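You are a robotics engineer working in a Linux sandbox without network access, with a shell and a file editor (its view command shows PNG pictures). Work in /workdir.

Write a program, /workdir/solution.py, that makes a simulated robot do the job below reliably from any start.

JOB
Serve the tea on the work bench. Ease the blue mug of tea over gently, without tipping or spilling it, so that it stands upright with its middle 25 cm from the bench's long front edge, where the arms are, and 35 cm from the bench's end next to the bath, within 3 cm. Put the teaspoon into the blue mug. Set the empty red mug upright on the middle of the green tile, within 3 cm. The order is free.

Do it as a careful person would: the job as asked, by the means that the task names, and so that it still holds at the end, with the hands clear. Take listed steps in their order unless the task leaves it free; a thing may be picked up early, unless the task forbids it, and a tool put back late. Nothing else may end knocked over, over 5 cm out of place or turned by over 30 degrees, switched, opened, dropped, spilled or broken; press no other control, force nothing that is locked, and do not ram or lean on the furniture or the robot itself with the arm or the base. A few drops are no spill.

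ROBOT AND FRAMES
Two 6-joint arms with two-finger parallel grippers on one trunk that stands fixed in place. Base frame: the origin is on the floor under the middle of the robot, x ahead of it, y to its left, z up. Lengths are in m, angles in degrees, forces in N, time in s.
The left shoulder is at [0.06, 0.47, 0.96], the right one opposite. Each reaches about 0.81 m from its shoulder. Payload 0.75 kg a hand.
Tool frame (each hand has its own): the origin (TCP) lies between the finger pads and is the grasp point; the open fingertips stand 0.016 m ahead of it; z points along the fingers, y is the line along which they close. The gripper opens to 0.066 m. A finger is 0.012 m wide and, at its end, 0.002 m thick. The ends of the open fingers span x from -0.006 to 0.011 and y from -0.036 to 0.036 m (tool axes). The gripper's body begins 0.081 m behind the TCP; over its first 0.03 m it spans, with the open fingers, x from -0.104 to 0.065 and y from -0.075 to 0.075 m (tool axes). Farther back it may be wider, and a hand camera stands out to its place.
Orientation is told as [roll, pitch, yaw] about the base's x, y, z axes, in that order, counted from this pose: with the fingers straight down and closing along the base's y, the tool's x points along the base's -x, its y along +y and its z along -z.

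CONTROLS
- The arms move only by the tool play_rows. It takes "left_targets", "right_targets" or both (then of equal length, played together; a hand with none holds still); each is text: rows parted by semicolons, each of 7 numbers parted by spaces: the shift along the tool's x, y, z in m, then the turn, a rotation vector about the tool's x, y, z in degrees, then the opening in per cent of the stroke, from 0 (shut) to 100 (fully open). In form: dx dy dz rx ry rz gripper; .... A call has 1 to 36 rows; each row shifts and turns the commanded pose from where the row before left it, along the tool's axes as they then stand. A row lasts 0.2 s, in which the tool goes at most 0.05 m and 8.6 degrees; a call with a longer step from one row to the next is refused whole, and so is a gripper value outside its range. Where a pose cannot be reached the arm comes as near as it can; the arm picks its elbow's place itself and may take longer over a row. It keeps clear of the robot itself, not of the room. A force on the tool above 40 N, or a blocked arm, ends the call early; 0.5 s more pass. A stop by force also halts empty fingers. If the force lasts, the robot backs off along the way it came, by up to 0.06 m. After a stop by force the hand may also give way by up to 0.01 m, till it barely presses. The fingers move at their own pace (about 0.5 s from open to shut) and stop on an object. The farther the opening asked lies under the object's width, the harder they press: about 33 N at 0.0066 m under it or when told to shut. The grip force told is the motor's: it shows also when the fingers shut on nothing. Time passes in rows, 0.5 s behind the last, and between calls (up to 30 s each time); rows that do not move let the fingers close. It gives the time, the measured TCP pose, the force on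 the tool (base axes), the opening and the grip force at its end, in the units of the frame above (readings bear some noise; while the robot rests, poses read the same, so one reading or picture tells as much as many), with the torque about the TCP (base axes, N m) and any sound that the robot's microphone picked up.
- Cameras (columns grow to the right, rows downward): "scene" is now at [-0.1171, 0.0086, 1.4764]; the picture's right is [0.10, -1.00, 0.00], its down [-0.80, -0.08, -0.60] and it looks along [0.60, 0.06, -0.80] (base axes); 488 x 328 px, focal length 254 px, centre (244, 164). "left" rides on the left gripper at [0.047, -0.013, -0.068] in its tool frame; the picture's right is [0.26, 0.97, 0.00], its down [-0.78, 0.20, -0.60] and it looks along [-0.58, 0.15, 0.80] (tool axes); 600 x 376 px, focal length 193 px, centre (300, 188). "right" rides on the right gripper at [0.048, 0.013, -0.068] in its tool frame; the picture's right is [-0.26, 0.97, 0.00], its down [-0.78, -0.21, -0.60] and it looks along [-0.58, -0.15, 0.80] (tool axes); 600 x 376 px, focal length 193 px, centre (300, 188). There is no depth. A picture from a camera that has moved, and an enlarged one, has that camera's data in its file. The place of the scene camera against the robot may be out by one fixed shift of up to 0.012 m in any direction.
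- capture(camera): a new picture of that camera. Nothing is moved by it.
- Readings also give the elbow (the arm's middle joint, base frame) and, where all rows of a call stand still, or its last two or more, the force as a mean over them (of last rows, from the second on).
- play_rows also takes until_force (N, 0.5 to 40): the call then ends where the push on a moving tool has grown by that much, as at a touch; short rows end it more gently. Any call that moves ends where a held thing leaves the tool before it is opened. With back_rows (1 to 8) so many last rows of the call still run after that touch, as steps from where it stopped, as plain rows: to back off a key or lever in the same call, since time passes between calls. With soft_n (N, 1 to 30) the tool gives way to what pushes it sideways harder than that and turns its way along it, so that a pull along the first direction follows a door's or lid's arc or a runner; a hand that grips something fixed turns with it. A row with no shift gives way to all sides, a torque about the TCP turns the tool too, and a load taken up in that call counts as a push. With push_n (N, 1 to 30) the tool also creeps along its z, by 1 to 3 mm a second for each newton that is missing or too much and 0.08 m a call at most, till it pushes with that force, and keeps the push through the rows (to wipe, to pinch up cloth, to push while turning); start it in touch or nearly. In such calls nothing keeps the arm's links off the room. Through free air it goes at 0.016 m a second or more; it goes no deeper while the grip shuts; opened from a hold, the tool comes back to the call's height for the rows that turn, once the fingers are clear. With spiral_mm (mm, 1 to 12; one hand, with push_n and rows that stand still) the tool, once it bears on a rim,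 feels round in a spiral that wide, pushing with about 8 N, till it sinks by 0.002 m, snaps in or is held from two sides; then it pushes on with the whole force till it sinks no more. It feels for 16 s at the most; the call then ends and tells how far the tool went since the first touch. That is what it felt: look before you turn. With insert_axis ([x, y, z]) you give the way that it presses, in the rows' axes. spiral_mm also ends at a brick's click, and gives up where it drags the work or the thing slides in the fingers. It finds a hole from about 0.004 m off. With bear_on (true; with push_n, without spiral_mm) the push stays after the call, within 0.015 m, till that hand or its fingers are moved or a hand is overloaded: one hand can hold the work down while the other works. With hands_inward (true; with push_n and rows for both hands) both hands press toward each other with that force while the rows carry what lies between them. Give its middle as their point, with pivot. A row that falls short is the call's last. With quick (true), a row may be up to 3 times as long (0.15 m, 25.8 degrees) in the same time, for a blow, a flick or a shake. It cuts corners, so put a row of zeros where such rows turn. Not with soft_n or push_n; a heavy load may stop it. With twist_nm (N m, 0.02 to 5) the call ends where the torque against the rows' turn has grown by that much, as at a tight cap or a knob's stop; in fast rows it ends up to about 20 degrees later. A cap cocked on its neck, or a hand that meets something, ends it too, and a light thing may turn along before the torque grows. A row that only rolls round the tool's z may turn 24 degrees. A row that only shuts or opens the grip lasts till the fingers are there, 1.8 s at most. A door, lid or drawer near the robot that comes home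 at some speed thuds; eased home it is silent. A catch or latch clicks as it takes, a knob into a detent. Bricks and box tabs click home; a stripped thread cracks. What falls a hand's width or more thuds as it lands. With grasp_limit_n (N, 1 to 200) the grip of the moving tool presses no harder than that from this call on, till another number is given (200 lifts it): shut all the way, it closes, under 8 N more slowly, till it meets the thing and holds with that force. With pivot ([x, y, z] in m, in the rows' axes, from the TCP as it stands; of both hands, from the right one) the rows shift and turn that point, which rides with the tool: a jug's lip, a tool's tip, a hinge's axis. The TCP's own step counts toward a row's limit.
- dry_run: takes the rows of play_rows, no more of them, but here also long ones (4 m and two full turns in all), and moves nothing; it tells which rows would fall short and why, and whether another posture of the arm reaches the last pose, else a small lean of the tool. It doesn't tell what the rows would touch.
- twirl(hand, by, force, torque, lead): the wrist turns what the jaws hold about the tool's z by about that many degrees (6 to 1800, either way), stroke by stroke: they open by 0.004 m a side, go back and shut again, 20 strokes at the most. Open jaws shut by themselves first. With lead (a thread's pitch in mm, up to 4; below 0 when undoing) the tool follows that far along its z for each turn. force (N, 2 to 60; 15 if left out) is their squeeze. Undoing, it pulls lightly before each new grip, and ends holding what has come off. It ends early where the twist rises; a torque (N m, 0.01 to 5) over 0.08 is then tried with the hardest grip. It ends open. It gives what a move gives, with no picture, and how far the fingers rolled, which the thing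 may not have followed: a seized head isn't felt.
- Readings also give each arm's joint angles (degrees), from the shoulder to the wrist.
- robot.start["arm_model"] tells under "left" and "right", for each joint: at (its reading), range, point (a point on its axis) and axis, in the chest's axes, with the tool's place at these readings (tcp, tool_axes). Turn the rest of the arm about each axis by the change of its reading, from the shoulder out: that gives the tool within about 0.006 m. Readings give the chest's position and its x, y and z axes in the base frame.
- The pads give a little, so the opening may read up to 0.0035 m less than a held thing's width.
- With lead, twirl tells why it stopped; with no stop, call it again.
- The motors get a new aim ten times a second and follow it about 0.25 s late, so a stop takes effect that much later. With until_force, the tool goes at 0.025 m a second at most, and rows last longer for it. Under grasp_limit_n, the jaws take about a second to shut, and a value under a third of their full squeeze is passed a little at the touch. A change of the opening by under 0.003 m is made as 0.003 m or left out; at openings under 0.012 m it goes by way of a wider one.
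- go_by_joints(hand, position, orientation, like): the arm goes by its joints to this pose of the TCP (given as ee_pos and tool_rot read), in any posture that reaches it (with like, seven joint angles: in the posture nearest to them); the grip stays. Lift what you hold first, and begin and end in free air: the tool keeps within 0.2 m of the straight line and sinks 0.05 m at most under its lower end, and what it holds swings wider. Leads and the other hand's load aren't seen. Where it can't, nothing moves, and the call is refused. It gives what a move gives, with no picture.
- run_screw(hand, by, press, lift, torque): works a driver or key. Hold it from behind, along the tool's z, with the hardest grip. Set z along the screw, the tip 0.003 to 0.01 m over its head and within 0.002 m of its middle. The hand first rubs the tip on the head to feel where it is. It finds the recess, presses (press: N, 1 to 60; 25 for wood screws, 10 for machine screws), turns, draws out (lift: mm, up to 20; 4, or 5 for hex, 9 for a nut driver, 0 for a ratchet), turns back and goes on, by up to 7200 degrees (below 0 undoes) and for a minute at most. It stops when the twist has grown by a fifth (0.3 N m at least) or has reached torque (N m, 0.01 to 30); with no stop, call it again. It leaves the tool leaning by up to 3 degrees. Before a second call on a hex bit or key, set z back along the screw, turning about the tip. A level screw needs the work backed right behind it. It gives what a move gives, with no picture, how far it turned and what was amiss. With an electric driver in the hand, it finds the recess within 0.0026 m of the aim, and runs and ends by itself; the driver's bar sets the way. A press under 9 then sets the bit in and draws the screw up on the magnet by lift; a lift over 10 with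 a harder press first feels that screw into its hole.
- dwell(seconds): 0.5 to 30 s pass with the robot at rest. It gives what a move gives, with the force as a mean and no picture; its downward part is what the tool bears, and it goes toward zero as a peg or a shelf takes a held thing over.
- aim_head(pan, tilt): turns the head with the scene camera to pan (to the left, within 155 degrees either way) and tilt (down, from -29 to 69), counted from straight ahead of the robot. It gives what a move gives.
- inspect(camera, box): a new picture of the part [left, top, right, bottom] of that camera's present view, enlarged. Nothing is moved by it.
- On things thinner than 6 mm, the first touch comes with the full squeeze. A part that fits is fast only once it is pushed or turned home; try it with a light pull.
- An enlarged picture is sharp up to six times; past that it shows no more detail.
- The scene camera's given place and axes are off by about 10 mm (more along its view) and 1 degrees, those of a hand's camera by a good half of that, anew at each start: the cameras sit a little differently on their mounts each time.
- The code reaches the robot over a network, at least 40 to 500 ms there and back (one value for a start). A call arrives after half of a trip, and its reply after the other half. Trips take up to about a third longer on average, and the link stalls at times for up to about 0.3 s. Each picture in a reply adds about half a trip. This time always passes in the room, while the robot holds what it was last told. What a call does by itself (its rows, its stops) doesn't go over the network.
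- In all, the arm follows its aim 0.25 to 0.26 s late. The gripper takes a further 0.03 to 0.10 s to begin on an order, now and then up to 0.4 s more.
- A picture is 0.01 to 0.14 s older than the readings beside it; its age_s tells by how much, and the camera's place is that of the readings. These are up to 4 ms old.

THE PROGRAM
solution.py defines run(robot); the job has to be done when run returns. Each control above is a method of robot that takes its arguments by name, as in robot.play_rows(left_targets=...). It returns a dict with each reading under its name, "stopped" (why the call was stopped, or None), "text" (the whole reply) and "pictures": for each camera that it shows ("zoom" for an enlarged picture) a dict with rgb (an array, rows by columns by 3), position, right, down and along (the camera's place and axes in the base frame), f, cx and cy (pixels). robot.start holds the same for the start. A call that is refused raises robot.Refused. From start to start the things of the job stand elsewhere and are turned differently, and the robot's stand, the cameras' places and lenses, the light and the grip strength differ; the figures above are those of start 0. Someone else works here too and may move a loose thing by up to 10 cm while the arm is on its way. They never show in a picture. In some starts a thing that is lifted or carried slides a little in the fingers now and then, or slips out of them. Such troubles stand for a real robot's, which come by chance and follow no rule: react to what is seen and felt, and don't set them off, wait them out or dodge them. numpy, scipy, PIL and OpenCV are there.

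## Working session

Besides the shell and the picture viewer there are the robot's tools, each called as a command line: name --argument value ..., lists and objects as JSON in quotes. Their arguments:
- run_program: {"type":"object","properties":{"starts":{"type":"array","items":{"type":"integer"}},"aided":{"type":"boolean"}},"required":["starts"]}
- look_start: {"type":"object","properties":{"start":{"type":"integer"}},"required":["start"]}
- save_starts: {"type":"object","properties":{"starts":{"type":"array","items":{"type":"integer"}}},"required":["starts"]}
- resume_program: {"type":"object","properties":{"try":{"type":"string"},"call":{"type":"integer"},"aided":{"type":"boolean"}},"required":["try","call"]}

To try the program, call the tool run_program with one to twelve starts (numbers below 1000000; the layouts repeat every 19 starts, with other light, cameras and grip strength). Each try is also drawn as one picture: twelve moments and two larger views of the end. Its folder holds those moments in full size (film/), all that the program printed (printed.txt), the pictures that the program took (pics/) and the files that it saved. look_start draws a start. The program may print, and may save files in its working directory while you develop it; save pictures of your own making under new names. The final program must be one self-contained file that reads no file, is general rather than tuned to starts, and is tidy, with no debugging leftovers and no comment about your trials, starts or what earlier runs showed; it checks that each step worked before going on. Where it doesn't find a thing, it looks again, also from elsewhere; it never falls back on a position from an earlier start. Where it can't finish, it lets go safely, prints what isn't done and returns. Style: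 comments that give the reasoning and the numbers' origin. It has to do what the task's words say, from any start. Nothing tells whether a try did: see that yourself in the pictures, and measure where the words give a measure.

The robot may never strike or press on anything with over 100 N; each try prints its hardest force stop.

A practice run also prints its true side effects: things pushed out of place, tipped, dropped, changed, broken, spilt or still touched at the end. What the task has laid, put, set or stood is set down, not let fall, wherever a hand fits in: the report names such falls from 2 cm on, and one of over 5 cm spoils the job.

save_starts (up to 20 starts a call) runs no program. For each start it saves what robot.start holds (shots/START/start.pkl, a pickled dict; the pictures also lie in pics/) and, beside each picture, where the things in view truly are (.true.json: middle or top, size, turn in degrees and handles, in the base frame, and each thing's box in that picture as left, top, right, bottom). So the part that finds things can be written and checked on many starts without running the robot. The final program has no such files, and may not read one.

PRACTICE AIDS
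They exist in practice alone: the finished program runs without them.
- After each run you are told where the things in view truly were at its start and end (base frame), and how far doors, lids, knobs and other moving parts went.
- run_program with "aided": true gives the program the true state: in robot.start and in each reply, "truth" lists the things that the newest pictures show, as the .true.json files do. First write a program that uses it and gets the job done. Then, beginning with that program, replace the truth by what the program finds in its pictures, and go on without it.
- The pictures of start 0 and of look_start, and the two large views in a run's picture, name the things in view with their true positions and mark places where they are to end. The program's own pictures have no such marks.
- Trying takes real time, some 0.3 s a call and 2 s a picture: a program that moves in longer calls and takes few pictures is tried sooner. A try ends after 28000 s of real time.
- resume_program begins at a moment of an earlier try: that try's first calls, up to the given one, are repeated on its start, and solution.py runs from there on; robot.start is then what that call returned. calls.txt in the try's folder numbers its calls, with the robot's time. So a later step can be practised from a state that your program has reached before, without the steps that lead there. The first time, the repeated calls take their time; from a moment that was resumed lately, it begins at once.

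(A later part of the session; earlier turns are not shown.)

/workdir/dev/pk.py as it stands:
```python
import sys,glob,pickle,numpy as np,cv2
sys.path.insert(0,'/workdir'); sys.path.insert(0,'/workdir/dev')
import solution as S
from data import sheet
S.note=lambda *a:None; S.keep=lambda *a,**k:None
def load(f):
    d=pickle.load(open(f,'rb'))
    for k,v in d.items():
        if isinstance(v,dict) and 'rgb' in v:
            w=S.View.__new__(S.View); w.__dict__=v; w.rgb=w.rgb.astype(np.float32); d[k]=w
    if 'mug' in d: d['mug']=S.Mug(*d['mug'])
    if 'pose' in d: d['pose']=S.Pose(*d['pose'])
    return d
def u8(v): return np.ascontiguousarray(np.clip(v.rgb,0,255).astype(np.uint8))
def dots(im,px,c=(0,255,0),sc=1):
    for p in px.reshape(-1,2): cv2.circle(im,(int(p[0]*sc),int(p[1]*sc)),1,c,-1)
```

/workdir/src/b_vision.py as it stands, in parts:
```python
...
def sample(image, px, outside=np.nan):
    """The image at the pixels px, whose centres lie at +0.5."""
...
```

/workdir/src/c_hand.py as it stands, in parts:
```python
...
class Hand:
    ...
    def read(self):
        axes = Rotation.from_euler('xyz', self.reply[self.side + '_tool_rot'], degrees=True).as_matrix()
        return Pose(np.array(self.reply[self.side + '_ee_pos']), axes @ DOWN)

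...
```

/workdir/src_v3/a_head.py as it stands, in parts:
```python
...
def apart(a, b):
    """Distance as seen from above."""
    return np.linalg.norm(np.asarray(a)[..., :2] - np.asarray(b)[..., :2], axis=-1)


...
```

```bash
cd /workdir; cat dev/final.sh; cat dev/build.sh; wc -l src/*; grep -n "def held_height" -A75 src/*.py | head -150
```

```text
cd /workdir/src; cat a_head.py b_vision.py c_hand.py d_job.py | grep -vE "^\s*(note|keep)\(|# DEV" > ../solution.py; cd ..; python3 -c "import solution"; awk 'length>120{print FILENAME": "FNR": "length}' solution.py; wc solution.py
cd /workdir/src; cat a_head.py b_vision.py c_hand.py d_job.py z_dev.py $1 > ../solution.py; cd ..; python3 -c "import solution"
  125 src/a_head.py
  507 src/b_vision.py
  241 src/c_hand.py
  534 src/d_job.py
   50 src/z_dev.py
 1457 total
src/b_vision.py:212:def held_height(view, pinch, foot):
src/b_vision.py-213-    """The height of the held red mug's lowest point, or None. Unless the mug has slipped, its foot is at `foot`.
src/b_vision.py-214-
src/b_vision.py-215-    It can swing about the pinch, and slide by the 30 mm that the fingers reach into it. Of all that the hand's
src/b_vision.py-216-    camera sees of it, the rim shows best: a pink ring around a grey one, of which some 300 pixels are in sight.
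src/b_vision.py-217-    """
src/b_vision.py-218-    pink, ring = cv2.GaussianBlur(view.colour('pink'), (0, 0), 2), heading(np.arange(0, 360, 6))
src/b_vision.py-219-
src/b_vision.py-220-    def circle(slip, radius, height):
src/b_vision.py-221-        from_pinch = foot - pinch + slip[..., None, :3] + radius * ring + height * UP
src/b_vision.py-222-        return pinch + from_pinch @ mug_axes(slip).swapaxes(-1, -2)
src/b_vision.py-223-
src/b_vision.py-224-    def in_sight(slip):
src/b_vision.py-225-        on = view.pixels(circle(slip, MUG_RADIUS - 0.0005, MUG_HEIGHT - 0.001))
src/b_vision.py-226-        off = view.pixels(circle(slip, MUG_RADIUS - 0.005, MUG_HEIGHT))
src/b_vision.py-227-        return ((sample(pink, on, 0) - sample(pink, off, 0)) * apart(on, np.roll(on, 1, -2))).sum(-1)
src/b_vision.py-228-
src/b_vision.py-229-    leans = np.arange(-24, 25, 4)
src/b_vision.py-230-    slips = np.array(list(itertools.product([0], [0], np.arange(-0.03, 0.011, 0.003), leans, leans)))
src/b_vision.py-231-    slip, length = polish(in_sight, slips[in_sight(slips).argmax()], [0.002, 0.002, 0.002, 2, 2])
src/b_vision.py-232-    note('held', slip, 'score %.2f' % length)
src/b_vision.py-233-    return circle(slip, MUG_RADIUS, 0)[:, 2].min() if length > 120 else None
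src/b_vision.py-234-
src/b_vision.py-235-
src/b_vision.py-236-def tile_outline(view, middle, yaw):
src/b_vision.py-237-    sides = yaw + np.repeat([0, 90, 180, 270], 16)
src/b_vision.py-238-    along = heading(sides + 90)
src/b_vision.py-239-    run = np.tile(np.linspace(-0.93, 0.93, 16), 4)[:, None]
src/b_vision.py-240-    where = (heading(sides) + along * run) * (TILE_SIDE / 2 - 0.001)        # the glaze ends 1 mm short of the edge
src/b_vision.py-241-    return view.edges(where + points(middle[..., :1], middle[..., 1:2], TILE_TOP), along)
src/b_vision.py-242-
src/b_vision.py-243-
src/b_vision.py-244-def find_tile(view, low, high):
src/b_vision.py-245-    """The green tile. It goes by the outline, a third of which will do, since mugs hide parts of it."""
src/b_vision.py-246-    green = view.colour('green')
src/b_vision.py-247-    grid = bench_grid(low, high, 0.005)
src/b_vision.py-248-    share = cv2.blur(mapped(view, green, grid), (25, 25))
src/b_vision.py-249-    middles = grid[share > max(0.2, 0.6 * share.max())]
src/b_vision.py-250-    if not len(middles):
src/b_vision.py-251-        return None
src/b_vision.py-252-    yaws = np.arange(0, 90, 5)
src/b_vision.py-253-    match = np.array([contrast(green, *tile_outline(view, middles, yaw), (3, 7)).mean(1) for yaw in yaws])
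src/b_vision.py-254-    i, j = np.unravel_index(match.argmax(), match.shape)
src/b_vision.py-255-    x, (score,) = fit_outlines([(green, lambda x: tile_outline(view, x[:2], x[2]))],
src/b_vision.py-256-                               [*middles[j, :2], yaws[i]], [0.1, 0.1, 20], (8, 5, 3))
src/b_vision.py-257-    note('tile', x, 'score %.2f' % score)
src/b_vision.py-258-    return Tile(points(x[0], x[1], TILE_TOP), x[2]) if score > 0.3 else None
src/b_vision.py-259-
src/b_vision.py-260-
src/b_vision.py-261-# ------------------------------------------------------------------ finding the spoon
src/b_vision.py-262-# Polished steel has no colour of its own, so the spoon is found as a spoon-shaped patch that is not wood.
src/b_vision.py-263-
src/b_vision.py-264-def is_wood(rgb):
src/b_vision.py-265-    r, g, b = np.moveaxis(rgb, -1, 0)
src/b_vision.py-266-    return (r > 1.2 * b) & (g > 0.62 * r) & (g < 0.95 * r) & (r > 85)
src/b_vision.py-267-
src/b_vision.py-268-
src/b_vision.py-269-def oddness(picture):
src/b_vision.py-270-    """How much each 1 mm cell of a map of the bench differs from the wood around it, from 0 to 1.
src/b_vision.py-271-
src/b_vision.py-272-    The median over 51 mm is wider than the spoon's bowl. Grain and shadows change the brightness far more than
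src/b_vision.py-273-    the hue, hence the unequal scales. Off the wood all cells get one value, at which no shape can match.
src/b_vision.py-274-    """
src/b_vision.py-275-    around = cv2.medianBlur(np.clip(picture, 0, 255).astype(np.uint8), 51).astype(np.float32)
src/b_vision.py-276-    r, g, b = np.moveaxis(np.log((picture + 15) / (around + 15)), -1, 0)
src/b_vision.py-277-    odd = ramp(np.sqrt(g ** 2 + ((r - g) / 0.13) ** 2 + ((g - b) / 0.3) ** 2), 0.3, 1.2)
src/b_vision.py-278-    odd[cv2.erode(is_wood(around).astype(np.uint8), np.ones((17, 17))) == 0] = 0.4
src/b_vision.py-279-    return odd
src/b_vision.py-280-
src/b_vision.py-281-
src/b_vision.py-282-def weighted(on, off):
src/b_vision.py-283-    """A probe: points on a thing, whose weights add up to 1, and just off it, whose weights add up to -1."""
src/b_vision.py-284-    on, off = np.concatenate(on), np.concatenate(off)
src/b_vision.py-285-    return np.r_[on, off], np.r_[np.full(len(on), 1 / len(on)), np.full(len(off), -1 / len(off))]
src/b_vision.py-286-
src/b_vision.py-287-
```

```bash
cd /workdir; cat dev/t_ih.py; cat dev/held.py; cat dev/sum.sh; ls runs | tail -30
```

```text
from pk import *
out=[]
S.note=lambda *a: out.append(a)
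E=[]
for f in sorted(glob.glob(f'../runs/{sys.argv[1]}/inhand*.pkl')):
    d=load(f); pose=d['pose']
    t=min(d['truth'],key=lambda t:S.apart(np.array(t['centre']),pose.at))
    y=pose.axes[:,1]; side=np.sign((np.array(t['centre'])-pose.at)@y)
    foot=pose.at+side*y*S.RIM_RADIUS-0.082*S.UP
    h=S.held_height(d['view'],pose.at,foot)
    true=t['centre'][2]-0.0475-0.039*np.radians(t['tilt'])
    sh=float(out[-1][-1][6:]); E.append((1000*(h-true),sh))
    if abs(h-true)>.005 or sh<200 or t['tilt']>8: print(f[8:],'est %.3f true %.3f'%(h,true),'tilt',t['tilt'],out[-1][1][3:].round(1),sh)
E=np.array(E); print(len(E),E.mean(0),E.std(0),E.min(0),E.max(0))
import sys,re
for r in sys.argv[1:]:
    print('==',r)
    L=open(r+'/log.txt').read().split('\n'); last=None; row=[]
    for l in L:
        m=re.search(r'TRUE mug \(([\d.-]+), ([\d.-]+), ([\d.]+)\) \S+ (\d+)',l)
        if m and (float(m[2])>.13 or float(m[3])>.91): last=(float(m[3])-.0475-.039*int(m[4])/57,int(m[4]))
        if 'score' in l and ' held ' in l: sc=l.split()[-1][:3]
        if 'held height' in l:
            h=l.split()[-1]; row.append('%s/%.0f(%d°,%s)'%('None' if h=='None' else '%.0f'%(1000*float(h)-860),1000*last[0]-860,last[1],sc))
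        if 'Setback' in l or 'WANT' in l: print(' '.join(row),'\n' if row else '',l[:70]); row=[]
    print(' '.join(row))
for d in "$@"; do echo "== $d"; grep -E "STATE|>>|PLAN|NO GRAIN|SOUND|left the tool|40 N|blocked" $d/log.txt | cut -c1-${W:-150} | sed 's/^ *//'; done
016_start7
017_start100
017_start101
017_start102
017_start103
017_start104
017_start105
017_start106
017_start107
017_start108
017_start109
017_start110
017_start111
018_start10
018_start12
018_start3
019_start12
020_start12
021_start12
022_start12
023_start12
023_start3
024_start10
024_start14
024_start17
024_start3
024_start5
024_start8
025_start10
025_start12
```

```bash
cd /workdir; cat src/d_job.py
```

```text
# ------------------------------------------------------------------ grasps and paths

# A mug's middle may be taken as its axis, or as the middle of its outline with the handle, which is 19 mm
# from the axis. The aim lies halfway between, and both have to end within the job's 30 mm less a margin.
HANDLE_SHIFT = 0.019
TOLERANCE = 0.024
CARRY = 0.032           # the red mug's foot over the bench: clears the tile when it sags, and has no way to fall
GRIP_ON_SPOON = -0.022  # 92 mm from the bowl's tip: the fingers are still above the rim when the bowl is down
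# The spoon's tip over the mug's foot: well clear of the rim, and just over the mug's floor.
DIP_UP, DIP_DOWN = MUG_HEIGHT + 0.035, 0.012

# Two sights of a thing at rest agree within the first of these if they are by different cameras, and within the
# second if by the same hand. A larger difference means that it is being moved.
FIRST_SLACK, SLACK = 0.012, 0.006
EMPTY = 0.0005          # shut fingers that read less than this hold nothing
# Openings in per cent, each as narrow as leaves a centimetre on both sides of what is taken.
RIM_OPENING, HANDLE_OPENING, SPOON_OPENING = 42, 60, 38
# Gaps to other things: less than the first is forbidden, more than the second has no further worth.
LEAST_GAP, AMPLE_GAP = 0.004, 0.022

# `grasp` gives the hand's pose for the thing, wherever that is seen last. Costs are in degrees of awkwardness.
MugPlan = namedtuple('MugPlan', 'cost gap hand grasp end swing bow')
SpoonPlan = namedtuple('SpoonPlan', 'cost gap hand grasp')


def foot_for(target, yaw):
    return target - HANDLE_SHIFT / 2 * heading(yaw)


def miss(mug, target):
    return max(apart(mug.at, target), apart(mug.at + HANDLE_SHIFT * heading(mug.yaw), target))


def rim_grasp(azimuth, side, lean, mug):
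    """One finger in the empty mug and one outside, 13 mm under the rim: the mug is wider than the gripper opens.

    Leaning fingers cross the rim behind their tips, so they are set ahead by 7 mm for each radian of lean.
    """
    at = mug.at + RIM_RADIUS * heading(azimuth + 90 * side) + (MUG_HEIGHT - 0.013) * UP
    return tool_pose(at + 0.007 * np.radians(lean) * heading(azimuth), azimuth, lean)


def handle_grasp(yaw, lean, mug):
    """On the lower bend of the handle: it keeps out of the tea, and a push that low cannot tip the mug."""
    return tool_pose(points(*mug.at[:2], BENCH) + 0.062 * heading(yaw) + 0.034 * UP, yaw + 180, lean)


def spoon_grasp(skew, lean, spoon):
    """Fingertips on the bench on both sides of the handle, the bowl away from the camera."""
    pose = tool_pose(spoon.at + GRIP_ON_SPOON * heading(spoon.yaw) + 0.001 * UP, spoon.yaw + skew, lean)
    return pose.shifted(-pose.axes @ FINGERTIP)


def hang_from(grasp, spoon):
    """How a spoon will hang that is taken at `grasp`; the pads draw it into their middle plane."""
    tip = spoon.at + turn('z', spoon.yaw) @ SPOON_TIP
    return Hang((tip - grasp.at) @ grasp.axes * [1, 0, 1],
                np.degrees(np.arcsin(heading(spoon.yaw) @ grasp.axes[:, 2])))


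def dip_pose(hang, azimuth, mug, height):
    """The hand pointing along `azimuth` with the spoon's tip in the mug, at `height` over its foot.

    The spoon is 10 degrees off upright, its tip 10 mm short of the axis, so that it sinks against the far rim
    when let go. The fingers slope by 18 degrees at least and keep 6 mm over the rim, so as to clear it.
    """
    axes = tool_pose(mug.at, azimuth + 180, np.clip(hang.droop - 80, -72, -15)).axes
    at = mug.at - 0.010 * heading(azimuth) + height * UP - axes @ hang.tip
    return Pose(points(*at[:2], max(at[2], mug.at[2] + MUG_HEIGHT + 0.006)), axes)


def path(a, b, bow, step):
    """Points at most `step` apart from a to b, bowed sideways; and their shares of the way.

    The speed rises and falls smoothly, so that the tea does not slosh.
    """
    count = int(1.5 * (apart(a, b) + 2 * abs(bow)) / step) + 3
    share = (1 - np.cos(np.linspace(0, np.pi, count))) / 2
    side = heading(bearing(b - a) + 90)
    return a + share[:, None] * (b - a) + (4 * bow * share * (1 - share))[:, None] * side, share


def carried(grasp, start, end, swing, bow=0, step=1):
    """The mug's foot and the hand's pose along a path over which the mug turns by `swing`."""
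    feet, shares = path(start, end, bow, step)
    turns = [turn('z', share * swing) for share in shares]
    return feet, [Pose(foot + t @ (grasp.at - start), t @ grasp.axes) for foot, t in zip(feet, turns)]


def mug_room(feet, things):
    """The least gap between a mug along this path and these things.

    The first 3 cm get an allowance, so that a mug can leave a neighbour that it stands close to.
    """
    allowance = 0.02 * ramp(apart(feet, feet[0]), 0.03, 0)
    return min([(thing.gap(feet) - MUG_RADIUS + allowance).min() for thing in things], default=1)


def tightness(gap):
    """Each millimetre less than an ample gap costs as much as 3 degrees."""
    return 3000 * max(AMPLE_GAP - gap, 0)


def strain(hand, *poses):
    """The cost of a stretched arm, which sags more and moves less truly: 3 for each centimetre of the last 5."""
    return 300 * max(max(map(hand.stretch, poses)) - (REACH - 0.055), 0)


def cheapest(plans):
    return min((plan for plan in plans if plan.gap > LEAST_GAP), key=lambda plan: plan.cost, default=None)


# ------------------------------------------------------------------ the job

class TeaService:
    TRIES = 6           # for each of the three parts

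    def __init__(self, robot):
        self.robot = robot
        self.hands = Hand(robot, 'left'), Hand(robot, 'right')
        self.wide, self.head_change = None, np.zeros(6)     # the head's whole picture, and its camera's correction
        self.corner = self.goal = None                      # the bench's corner, and the blue mug's place
        self.view = self.grain = None                       # from the last survey
        self.things = dict.fromkeys(('tile', 'red', 'blue', 'spoon'))
        self.spoon_lifted = self.spoon_given = False

    # -- looking

    def enlarged(self, area, columns=1, rows=1):
        """The head camera's view of these points, put together from so many enlarged parts."""
        px = np.clip(self.wide.pixels(area), 0, self.wide.rgb.shape[1::-1])
        xs, ys = (np.linspace(side.min(), side.max(), count + 1) for side, count in zip(px.T, (columns, rows)))
        boxes = [[int(xs[i]), int(ys[j]), int(np.ceil(xs[i + 1])), int(np.ceil(ys[j + 1]))]
                 for i in range(columns) for j in range(rows)]
        parts = [self.robot.inspect(camera='scene', box=box)['pictures']['zoom'] for box in boxes]
        return View(stitch(parts)).moved(self.head_change)

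    def overview(self):
        """The bench from the robot's stand to beyond the arms' reach, enlarged about threefold."""
        return self.enlarged(points([0.14, 0.14, 0.85, 0.85], [-0.6, 0.6, -0.6, 0.6], BENCH), 3, 2)

    def close_up(self, where, half, height=0.1):
        return self.enlarged(where + np.array(list(itertools.product((-half, half), (-half, half), (0, height)))))

    def learn_bench(self):
        """Aim the head at the bench and place its camera; the head then stays still. Gives the first overview."""
        for pan, tilt in ((0, 48), (-8, 44), (8, 52)):
            self.robot.aim_head(pan=pan, tilt=tilt)
            self.wide = View(self.robot.capture(camera='scene')['pictures']['scene'])
            view = self.overview()
            if found := calibrate_scene(view):
                self.head_change, self.corner = found
                self.goal = points(*(self.corner + GOAL_FROM_CORNER), BENCH)
                return view.moved(self.head_change)
        return None

    def find(self, name, view, near=None, within=0.12):
        """A thing anywhere on the bench, or near a place; 0.12 covers the 10 cm by which it may have been moved.

        Near a known place a poorer match will do, as there is less to mistake and the fingers hide parts.
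        """
        anywhere = near is None
        low, high = (self.corner, FAR_CORNER) if anywhere else (near[:2] - within, near[:2] + within)
        if name == 'tile':
            return find_tile(view, low, high)
        if name == 'spoon':
            # The bench's edges, the cords at its back and the pencils on its left are thin and long too.
            low, high = np.maximum(low, self.corner + 0.02), np.minimum(high, FAR_CORNER - [0.1, 0.25])
            return find_spoon(view, low, high, 0.5 if anywhere else 0.22)
        before = self.things[name]
        mug = find_mug(view, name, low, high, self.things['tile'], 0.35 if anywhere else 0.15)
        if mug and before and mug.handle_seen < min(before.handle_seen, 0.15):
            return before._replace(at=mug.at)       # the handle is hidden from here: keep what is known of it
        return mug

    def seek(self, name):
        """Look for a thing that the head does not see with the hands' cameras, from three places each."""
        for hand in self.hands:
            for azimuth in hand.sign * np.array([-60, -30, 0]):
                over = points(*hand.shoulder[:2], CLEAR + 0.03) + 0.4 * heading(azimuth)
                hand.travel(tool_pose(over, azimuth, -10))
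                if thing := self.find(name, hand.look(self.grain)):
                    break
            hand.withdraw()
            if thing:
                return thing
        return None

    def survey(self, view):
        """Find all things anew. This is also the check of the step before."""
        self.view, self.grain = view, Grain(view, self.corner, FAR_CORNER + [0.1, 0.05])
        keep('survey', view=view)
        for name in ('tile', 'red', 'blue'):
            self.things[name] = self.find(name, view) or self.seek(name)
        blue, spoon = self.things['blue'], self.find('spoon', view)
        streak = spoon_in(view, blue) if blue and self.spoon_lifted else 0
        note('spoon in', 'score %.2f' % streak)
        # A streak over more than half its length settles it; a fainter one counts if the bench shows no spoon.
        self.spoon_given = streak > 0.55 or (not spoon and (streak > 0.35 or self.spoon_given))
        self.things['spoon'] = None if self.spoon_given else spoon or self.seek('spoon')

    def others(self, *names):
        return [thing for name, thing in self.things.items() if thing and name not in names]

    def confirm(self, hand, name, slack):
        """Look at a thing with the hand's camera and make sure that it has stayed where it was."""
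        before, view = self.things[name], hand.look(self.grain)
        keep('confirm_' + name, view=view, before=before)
        thing = self.find(name, view, before.at, 0.03 if name == 'spoon' else 0.12)
        if not thing or thing.strayed(before) > slack:
            raise Setback(f'the {NAMES[name]} is not where it was')
        self.things[name] = thing

    def inspect_mug(self, name, plan, planner):
        """Look steeply down on a mug, from where its handle shows, and plan anew, maybe for the other hand."""
        for _ in self.hands:
            hand, at = plan.hand, self.things[name].at
            azimuth = hand.azimuth(at)
            for height, lean, back in ((0.21, 10, 0.08), (0.19, 20, 0.08), (0.19, 30, 0.09)):
                pose = tool_pose(at + height * UP - back * heading(azimuth), azimuth, lean)
                if hand.reaches([pose]):
                    break
            hand.travel(hand.raised(pose))
            self.confirm(hand, name, FIRST_SLACK)
            plan = planner()
            if not plan:
                break
            if plan.hand is hand:
                note('PLAN', name, hand.side, np.array(plan.grasp.args), 'gap %.3f' % plan.gap, *plan[4:])
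                return plan
            hand.withdraw()
        raise Setback(f'there is no way to take the {NAMES[name]}')

    # -- moves that the parts of the job share

    def approach(self, hand, name, grasp_at, back, opening):
        """Come to `back` short of the grasp, looking and correcting on the way. Gives the grasp."""
        hand.travel(hand.raised(grasp_at(self.things[name]).backed(back)))
        hand.look(self.grain, needed=True)
        for distance, slack in ((back + 0.015, FIRST_SLACK), (back, SLACK)):
            hand.move(grasp_at(self.things[name]).backed(distance), opening=opening)
            self.confirm(hand, name, slack)
        return grasp_at(self.things[name])

    def shift_mug(self, hand, name, end, step, swing=0, bow=0, watch=None):
        """Take the held mug's foot to `end`, turning it by `swing`, with the hand kept at its height.

        Every seven rows the command is corrected for how the hand trails then, and the hold is checked: by the
        fingers' opening, and by `watch` if that is given.
        """
        mug = self.things[name]
        _, poses = carried(hand.pose, mug.at, points(*end[:2], mug.at[2]), swing, bow, step)
        for first in range(0, len(poses) - 1, 7):
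            wanted, aim = hand.as_read(poses[first]), hand.aim_for(poses[first])
            hand.follow([Pose(pose.at + aim.at - wanted.at, pose.axes @ wanted.axes.T @ aim.axes)
                         for pose in map(hand.as_read, poses[first + 1:first + 8])])
            if hand.width < EMPTY:
                raise Setback(f'the {NAMES[name]} has slipped from the fingers')
            if watch:
                watch()
        self.things[name] = mug._replace(at=end, yaw=mug.yaw + swing)

    # -- the red mug: carried by its rim, low over the bench

    def plan_red(self):
        mug, tile, things = self.things['red'], self.things['tile'], self.others('red', 'tile', 'spoon')
        plans = []
        for hand, lean, side, skew in itertools.product(self.hands, (15, 25, 35), (1, -1), (0, 25, -25, 50, -50)):
            azimuth = hand.azimuth(mug.at) + skew
            swing = wrap(hand.azimuth(tile.at) - hand.azimuth(mug.at))      # the mug turns with the arm
            end = foot_for(tile.at, mug.yaw + swing)
            grasp_at = partial(rim_grasp, azimuth, side, lean)
            grasp = grasp_at(mug)
            last = carried(grasp, mug.at, end, swing)[1][-1]
            by_the_handle = abs(wrap(azimuth + 90 * side - mug.yaw)) < 55
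            if by_the_handle or not hand.reaches([grasp.backed(0.085), last.backed(0.06), last.shifted(0.02 * UP)]):
                continue
            for bow in (0, 0.05, -0.05, 0.1, -0.1):
                feet, poses = carried(grasp, mug.at, end, swing, bow, 0.04)
                gap = min(room(poses, RIM_OPENING, things), mug_room(feet, things))
                cost = lean + abs(skew) / 3 + 200 * abs(bow) + strain(hand, grasp, last) + tightness(gap)
                plans.append(MugPlan(cost, gap, hand, grasp_at, end, swing, bow))
        return cheapest(plans)

    def set_red(self, plan):
        plan = self.inspect_mug('red', plan, self.plan_red)
        hand = plan.hand
        grasp = self.approach(hand, 'red', plan.grasp, 0.07, 100)
        hand.move(grasp.backed(0.045), opening=RIM_OPENING)     # the fingertips are 15 mm over the rim
        hand.settle(grasp.backed(0.045), 0.005, 1)
        self.confirm(hand, 'red', SLACK)
        hand.move(grasp, 0.006)
        hand.settle(grasp)
        hand.grip(0)
        if not 0.002 < hand.width < 0.012:                      # the wall is 4 mm thick
            raise Setback('the red mug is not in the fingers')
        to_foot = self.things['red'].at - hand.pose.at
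        foot_in_hand, above_foot = to_foot @ hand.pose.axes, -to_foot[2]

        def watch():
            """The fingers can close again on a mug that has slipped down, and would then drag it into the tile."""
            nonlocal above_foot
            at, axes = hand.pose
            height = held_height(hand.glance(), at, at + axes @ foot_in_hand)
            note('held height', height)
            if height is not None:
                above_foot = at[2] - height
            if height is None or height < TILE_TOP + 0.004:
                raise Setback('the red mug has slipped in the fingers')

        # Seven rows of 5 mm between two looks are too short a way to tip a dragged mug over.
        carry = partial(self.shift_mug, hand, 'red', step=0.005, watch=watch)
        try:
            lifted = hand.at_height(BENCH + CARRY + above_foot)
            hand.move(lifted, 0.005)
            hand.settle(lifted, 0.003)
            watch()
            carry(plan.end, swing=plan.swing, bow=plan.bow)
            self.follow_tile(hand, carry)
        finally:
            if hand.width > EMPTY:      # whatever went wrong, the mug is set down: on the tile, or else the bench
                hand.touch_down(TILE_TOP + above_foot, TILE_TOP - BENCH + 0.01)
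        hand.grip(RIM_OPENING, rows=5)

    def follow_tile(self, hand, carry):
        """The tile is loose too: if it was moved meanwhile, take the held mug along."""
        tile, foot = self.things['tile'], self.things['red'].at
        shift = (self.find('tile', self.close_up(tile.at, 0.19), tile.at) or tile).at - tile.at
        gap = mug_room(path(foot, foot + shift, 0, 0.02)[0], self.others('red', 'tile', 'spoon'))
        if np.linalg.norm(shift) > FIRST_SLACK and gap > 0.01 and hand.reaches([hand.pose.shifted(shift)]):
            carry(foot + shift)

    # -- the blue mug: slid by its handle, never lifted

    def plan_blue(self, target):
        """A slide to the target, or, where neither arm reaches all of it, a part of the way."""
        mug, things = self.things['blue'], self.others('blue')
        swings, plans = (0, 15, -15, 30, -30, 45, -45, 60, -60), []
        # At a lean of 45 degrees the camera under the fingers still clears the bench; steeper, the body nears the rim.
        for hand, part, lean, swing in itertools.product(self.hands, (1, 0.6, 0.3), (45, 38), swings):
            end = mug.at + part * (foot_for(target, mug.yaw + swing) - mug.at)
            grasp_at = partial(handle_grasp, mug.yaw, lean)
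            grasp = grasp_at(mug)
            last = carried(grasp, mug.at, end, swing)[1][-1]
            if not hand.reaches([grasp, grasp.backed(0.085), last, last.backed(0.06)]):
                continue
            # Half-way the handle is best left pointing at the robot, where the other hand can take it.
            effort = 150 * (1 - part) + abs(swing) * (0.3 if part == 1 else 2) - 3 * lean + strain(hand, grasp, last)
            for bow in (0, 0.02, -0.02, 0.05, -0.05, 0.1, -0.1):
                feet, poses = carried(grasp, mug.at, end, swing, bow, 0.03)
                gap = min(room(poses, 40, things), room([grasp.backed(0.07)], 100, things), mug_room(feet, things))
                plans.append(MugPlan(effort + 300 * abs(bow) + tightness(gap), gap, hand, grasp_at, end, swing, bow))
                if gap > AMPLE_GAP:
                    break
        return cheapest(plans)

    def ease_blue(self, plan, target):
        plan = self.inspect_mug('blue', plan, partial(self.plan_blue, target))
        hand = plan.hand
        grasp = self.approach(hand, 'blue', plan.grasp, 0.07, 100)
        hand.move(grasp.backed(0.035), 0.008, opening=HANDLE_OPENING)   # the fingertips are at the handle's back
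        self.confirm(hand, 'blue', SLACK)
        hand.move(grasp, 0.005)
        hand.settle(grasp)
        hand.grip(0, rows=7)                                            # slowly: the pads turn the mug into line
        if not 0.008 < hand.width < 0.02:                               # the handle is 15 mm wide
            raise Setback("the blue mug's handle is not in the fingers")
        self.shift_mug(hand, 'blue', plan.end, 0.008, plan.swing, plan.bow)     # 4 cm a second at the most
        for _ in range(2):
            mug = self.find('blue', hand.look(self.grain), plan.end, 0.03)
            if not mug or apart(mug.at, plan.end) < SLACK:
                break
            self.things['blue'] = self.things['blue']._replace(at=mug.at)
            self.shift_mug(hand, 'blue', plan.end, 0.004)
        hand.grip(HANDLE_OPENING, rows=8)

    # -- the spoon: pinched off the bench, turned bowl down and lowered to the mug's floor

    def dip_azimuth(self, hand, mug, hang):
        """A way for the fingers to point; best turned inward, which shows the head camera the spoon's side."""
        for skew in (35, 45, 25, 60, 10, -35, -50):
            azimuth = hand.azimuth(mug.at) - hand.sign * skew
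            down, up = (dip_pose(hang, azimuth, mug, height) for height in (DIP_DOWN, DIP_UP))
            if hand.reaches([down, up]) and room([down, down.backed(0.065)], 30, self.others('spoon', 'blue')) > 0.015:
                return azimuth
        return None

    def plan_spoon(self, mug):
        """How to take the spoon if the blue mug stands as `mug`. More lean leaves more room over the rim later."""
        spoon, things = self.things['spoon'], [mug] + self.others('spoon', 'blue', 'tile')
        plans = []
        for hand, lean, skew in itertools.product(self.hands, (18, 8), (0, 8, -8, 16, -16)):
            grasp_at = partial(spoon_grasp, skew, lean)
            grasp = grasp_at(spoon)
            if not hand.reaches([grasp, grasp.backed(0.065)]):
                continue
            if self.dip_azimuth(hand, mug, hang_from(grasp, spoon)) is not None:
                gap = min(room([grasp], SPOON_OPENING, things), room([grasp.backed(0.05)], 60, things))
                cost = 3 * abs(skew) - lean + 100 * hand.stretch(grasp) + tightness(gap)
                plans.append(SpoonPlan(cost, gap, hand, grasp_at))
        return cheapest(plans)

    def give_spoon(self, plan):
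        hand = plan.hand
        note('PLAN spoon', hand.side, 'gap %.3f' % plan.gap, plan.grasp.args)
        grasp = self.approach(hand, 'spoon', plan.grasp, 0.05, 60)
        hand.move(grasp.shifted(0.018 * UP), 0.008, opening=SPOON_OPENING)
        self.confirm(hand, 'spoon', SLACK)
        hand.move(grasp.shifted(0.012 * UP), 0.003)
        hand.touch_down(grasp.at[2], 0.012)     # the handle is only 5 mm high, so the bench itself sets the height
        hand.grip(0)
        if not EMPTY < hand.width < 0.012:      # the handle is 6 mm wide
            raise Setback('the teaspoon is not in the fingers')
        held, self.spoon_lifted = hand.pose, True
        try:
            hand.move(held.shifted(0.04 * UP), 0.008)
            hand.move(hand.raised(held), 0.02)
            self.dip(hand, hang_from(held, self.things['spoon']))
        except (Setback, self.robot.Refused):
            if hand.width > EMPTY:
                self.lay_back(hand, held)
            raise
        hand.grip(30, rows=4)                   # just enough to let the spoon lean over

    def dip(self, hand, hang):
        """Bring the spoon over the mug, see where both are now, as either may have shifted, and lower it."""
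        mug = self.things['blue']
        note('hang from', hang)
        for _ in range(4):
            azimuth = self.dip_azimuth(hand, mug, hang)
            if azimuth is None:
                raise Setback('the teaspoon cannot be brought over the blue mug')
            hand.travel(dip_pose(hang, azimuth, mug, DIP_UP), 0.03)
            hand.look(self.grain)
            if hand.width < EMPTY:
                raise Setback('the teaspoon has slipped from the fingers')
            view = self.close_up(mug.at, 0.15, 0.24)
            keep('held', view=view, pose=hand.pose, tip=hang.tip, truth=SPY.truth.get('teaspoon'), mug=mug)
            mug, hang = self.find('blue', view, mug.at), find_hang(view, self.view, hand.pose) or hang
            if not mug:
                raise Setback('the blue mug is out of sight')
            # A small correction is made on the way down; after a large one the hand looks again.
            entry = dip_pose(hang, azimuth, mug, MUG_HEIGHT + 0.01)
            if apart(hand.pose.at, entry.at) < 0.025 and hand.pose.angle_to(entry) < 12:
                break
        else:
            raise Setback('the teaspoon does not come to hang over the blue mug')
        hand.move(entry, 0.006)
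        hand.settle(entry, 0.004)
        hand.move(dip_pose(hang, azimuth, mug, MUG_HEIGHT / 2), 0.008)
        hand.move(dip_pose(hang, azimuth, mug, DIP_DOWN), 0.005)
        keep('down', view=self.close_up(mug.at, 0.12, 0.2), pose=hand.pose, mug=mug)

    @staticmethod
    def lay_back(hand, held):
        """Take the spoon back to where it was picked up, so that it is not let go in the air."""
        hand.move(hand.at_height(BENCH + DIP_UP + 0.1))
        hand.travel(hand.raised(held), 0.03)
        hand.move(held.shifted(0.025 * UP))
        hand.touch_down(held.at[2], 0.005)

    # -- the order of the work

    def undone(self):
        red, blue, tile = (self.things[name] for name in ('red', 'blue', 'tile'))
        done = {'red': red and tile and miss(red, tile.at) < TOLERANCE,
                'blue': blue and miss(blue, self.goal) < TOLERANCE,
                'spoon': self.spoon_given}
        return [name for name in done if not done[name]]

    def steps(self):
        """The steps that can be taken now, the best first, each with the part of the job that it serves.

        The blue mug is slid before it gets the spoon, unless the spoon lies in its way or would then be harder
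        to take. If the mug stands too close to the spoon for the fingers, it is eased aside first.
        """
        undone = self.undone()
        red, blue, tile, spoon = (self.things[name] for name in ('red', 'blue', 'tile', 'spoon'))
        if 'red' in undone and red and tile and (plan := self.plan_red()):
            yield 'red', partial(self.set_red, plan)
        slide = 'blue' in undone and blue and self.plan_blue(self.goal)
        now = spoon and blue and self.plan_spoon(blue)
        later = spoon and slide and self.plan_spoon(blue._replace(at=self.goal, yaw=blue.yaw + slide.swing))
        wanted_gap = min(now.gap, 0.015) if now else 0
        slide_first = slide and (not spoon or (later and min(later.gap, slide.gap) >= wanted_gap))
        if slide_first:
            yield 'blue', partial(self.ease_blue, slide, self.goal)
        if now:
            yield 'spoon', partial(self.give_spoon, now)
        elif spoon and blue:
            for distance, side in itertools.product((0.05, 0.1), (0, 40, -40, 80, -80)):
                aside = blue._replace(at=blue.at + distance * heading(bearing(blue.at - spoon.at) + side))
                if (then := self.plan_spoon(aside)) and then.gap > 0.012 and (plan := self.plan_blue(aside.at)):
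                    yield 'spoon', partial(self.ease_blue, plan, aside.at)
                    break
        if slide and not slide_first:
            yield 'blue', partial(self.ease_blue, slide, self.goal)

    def attempt(self, *steps):
        """Take the steps, then bring both hands home whatever came of them; a hand that is stopped tries twice."""
        for action in (*steps, *(hand.withdraw for hand in self.hands * 2)):
            try:
                action()
            except (Setback, self.robot.Refused) as trouble:
                print('Setback:', trouble)

    def serve(self):
        """Work till nothing is left that can be done. Gives the parts that are not done."""
        self.attempt()
        view = self.learn_bench()
        if view is None:
            return list(JOBS)
        tries = dict.fromkeys(JOBS, 0)
        while True:
            self.attempt(partial(self.survey, view))
            note('STATE', self.undone(), *['%s %.3f' % (n, miss(self.things[n], t)) for n, t in (('red', self.things['tile'] and self.things['tile'].at), ('blue', self.goal)) if self.things[n] and t is not None])
            steps = [(name, step) for name, step in self.steps() if tries[name] < self.TRIES]
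            if not steps:
                return self.undone()
            # After half of its tries a part lets the others go first, which may clear its way.
            name, step = min(steps, key=lambda option: tries[option[0]] >= self.TRIES / 2)
            tries[name] += 1
            self.attempt(step)
            view = self.overview()


def run(robot):
    undone = TeaService(robot).serve()
    for name in undone:
        print('Not done:', JOBS[name])
    if not undone:
        print('The tea is served.')
```

```bash
cd /workdir; sh dev/build.sh; cd dev; echo "no penalty"; python3 t_ih.py '02[345]_*' | tail -32; cp ../src/b_vision.py /tmp/b_keep.py; python3 - <<'E'
import re
p='/workdir/src/b_vision.py'
s=open(p).read()
old="""        return ((sample(pink, on, 0) - sample(pink, off, 0)) * apart(on, np.roll(on, 1, -2))).sum(-1)
"""
new="""        length = ((sample(pink, on, 0) - sample(pink, off, 0)) * apart(on, np.roll(on, 1, -2))).sum(-1)
        return length - np.linalg.norm(slip[..., 3:], axis=-1)      # of two like matches the more upright one wins
"""
assert old in s
open(p,'w').write(s.replace(old,new))
E
cd ..; sh dev/build.sh; cd dev; echo "penalty"; python3 t_ih.py '02[345]_*' | tail -32
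```

```text
no penalty
023_start12/inhand_238.pkl est 0.871 true 0.859 tilt 17 [  5.1 -15.4] 291.07
023_start12/inhand_242.pkl est 0.883 true 0.877 tilt 4 [  3.4 -19. ] 324.43
023_start3/inhand_044.pkl est 0.872 true 0.866 tilt 2 [  5.1 -11.1] 386.48
99 [  1.02132478 354.14383838] [ 1.85757003 27.31649595] [ -2.51670336 291.07      ] [ 12.31510705 420.53      ]
penalty
023_start12/inhand_238.pkl est 0.871 true 0.859 tilt 17 [  5. -14.] 273.5
99 [  0.99692311 355.64939394] [ 1.58943463 26.25859597] [ -1.63079264 273.5       ] [ 11.72708907 415.71      ]
```

```bash
cd /workdir; sh dev/final.sh; grep -nE "note\(|keep\(|SPY|truth" solution.py | head; cp -r src src_v4
```

```text
 1387  9345 71741 solution.py
```

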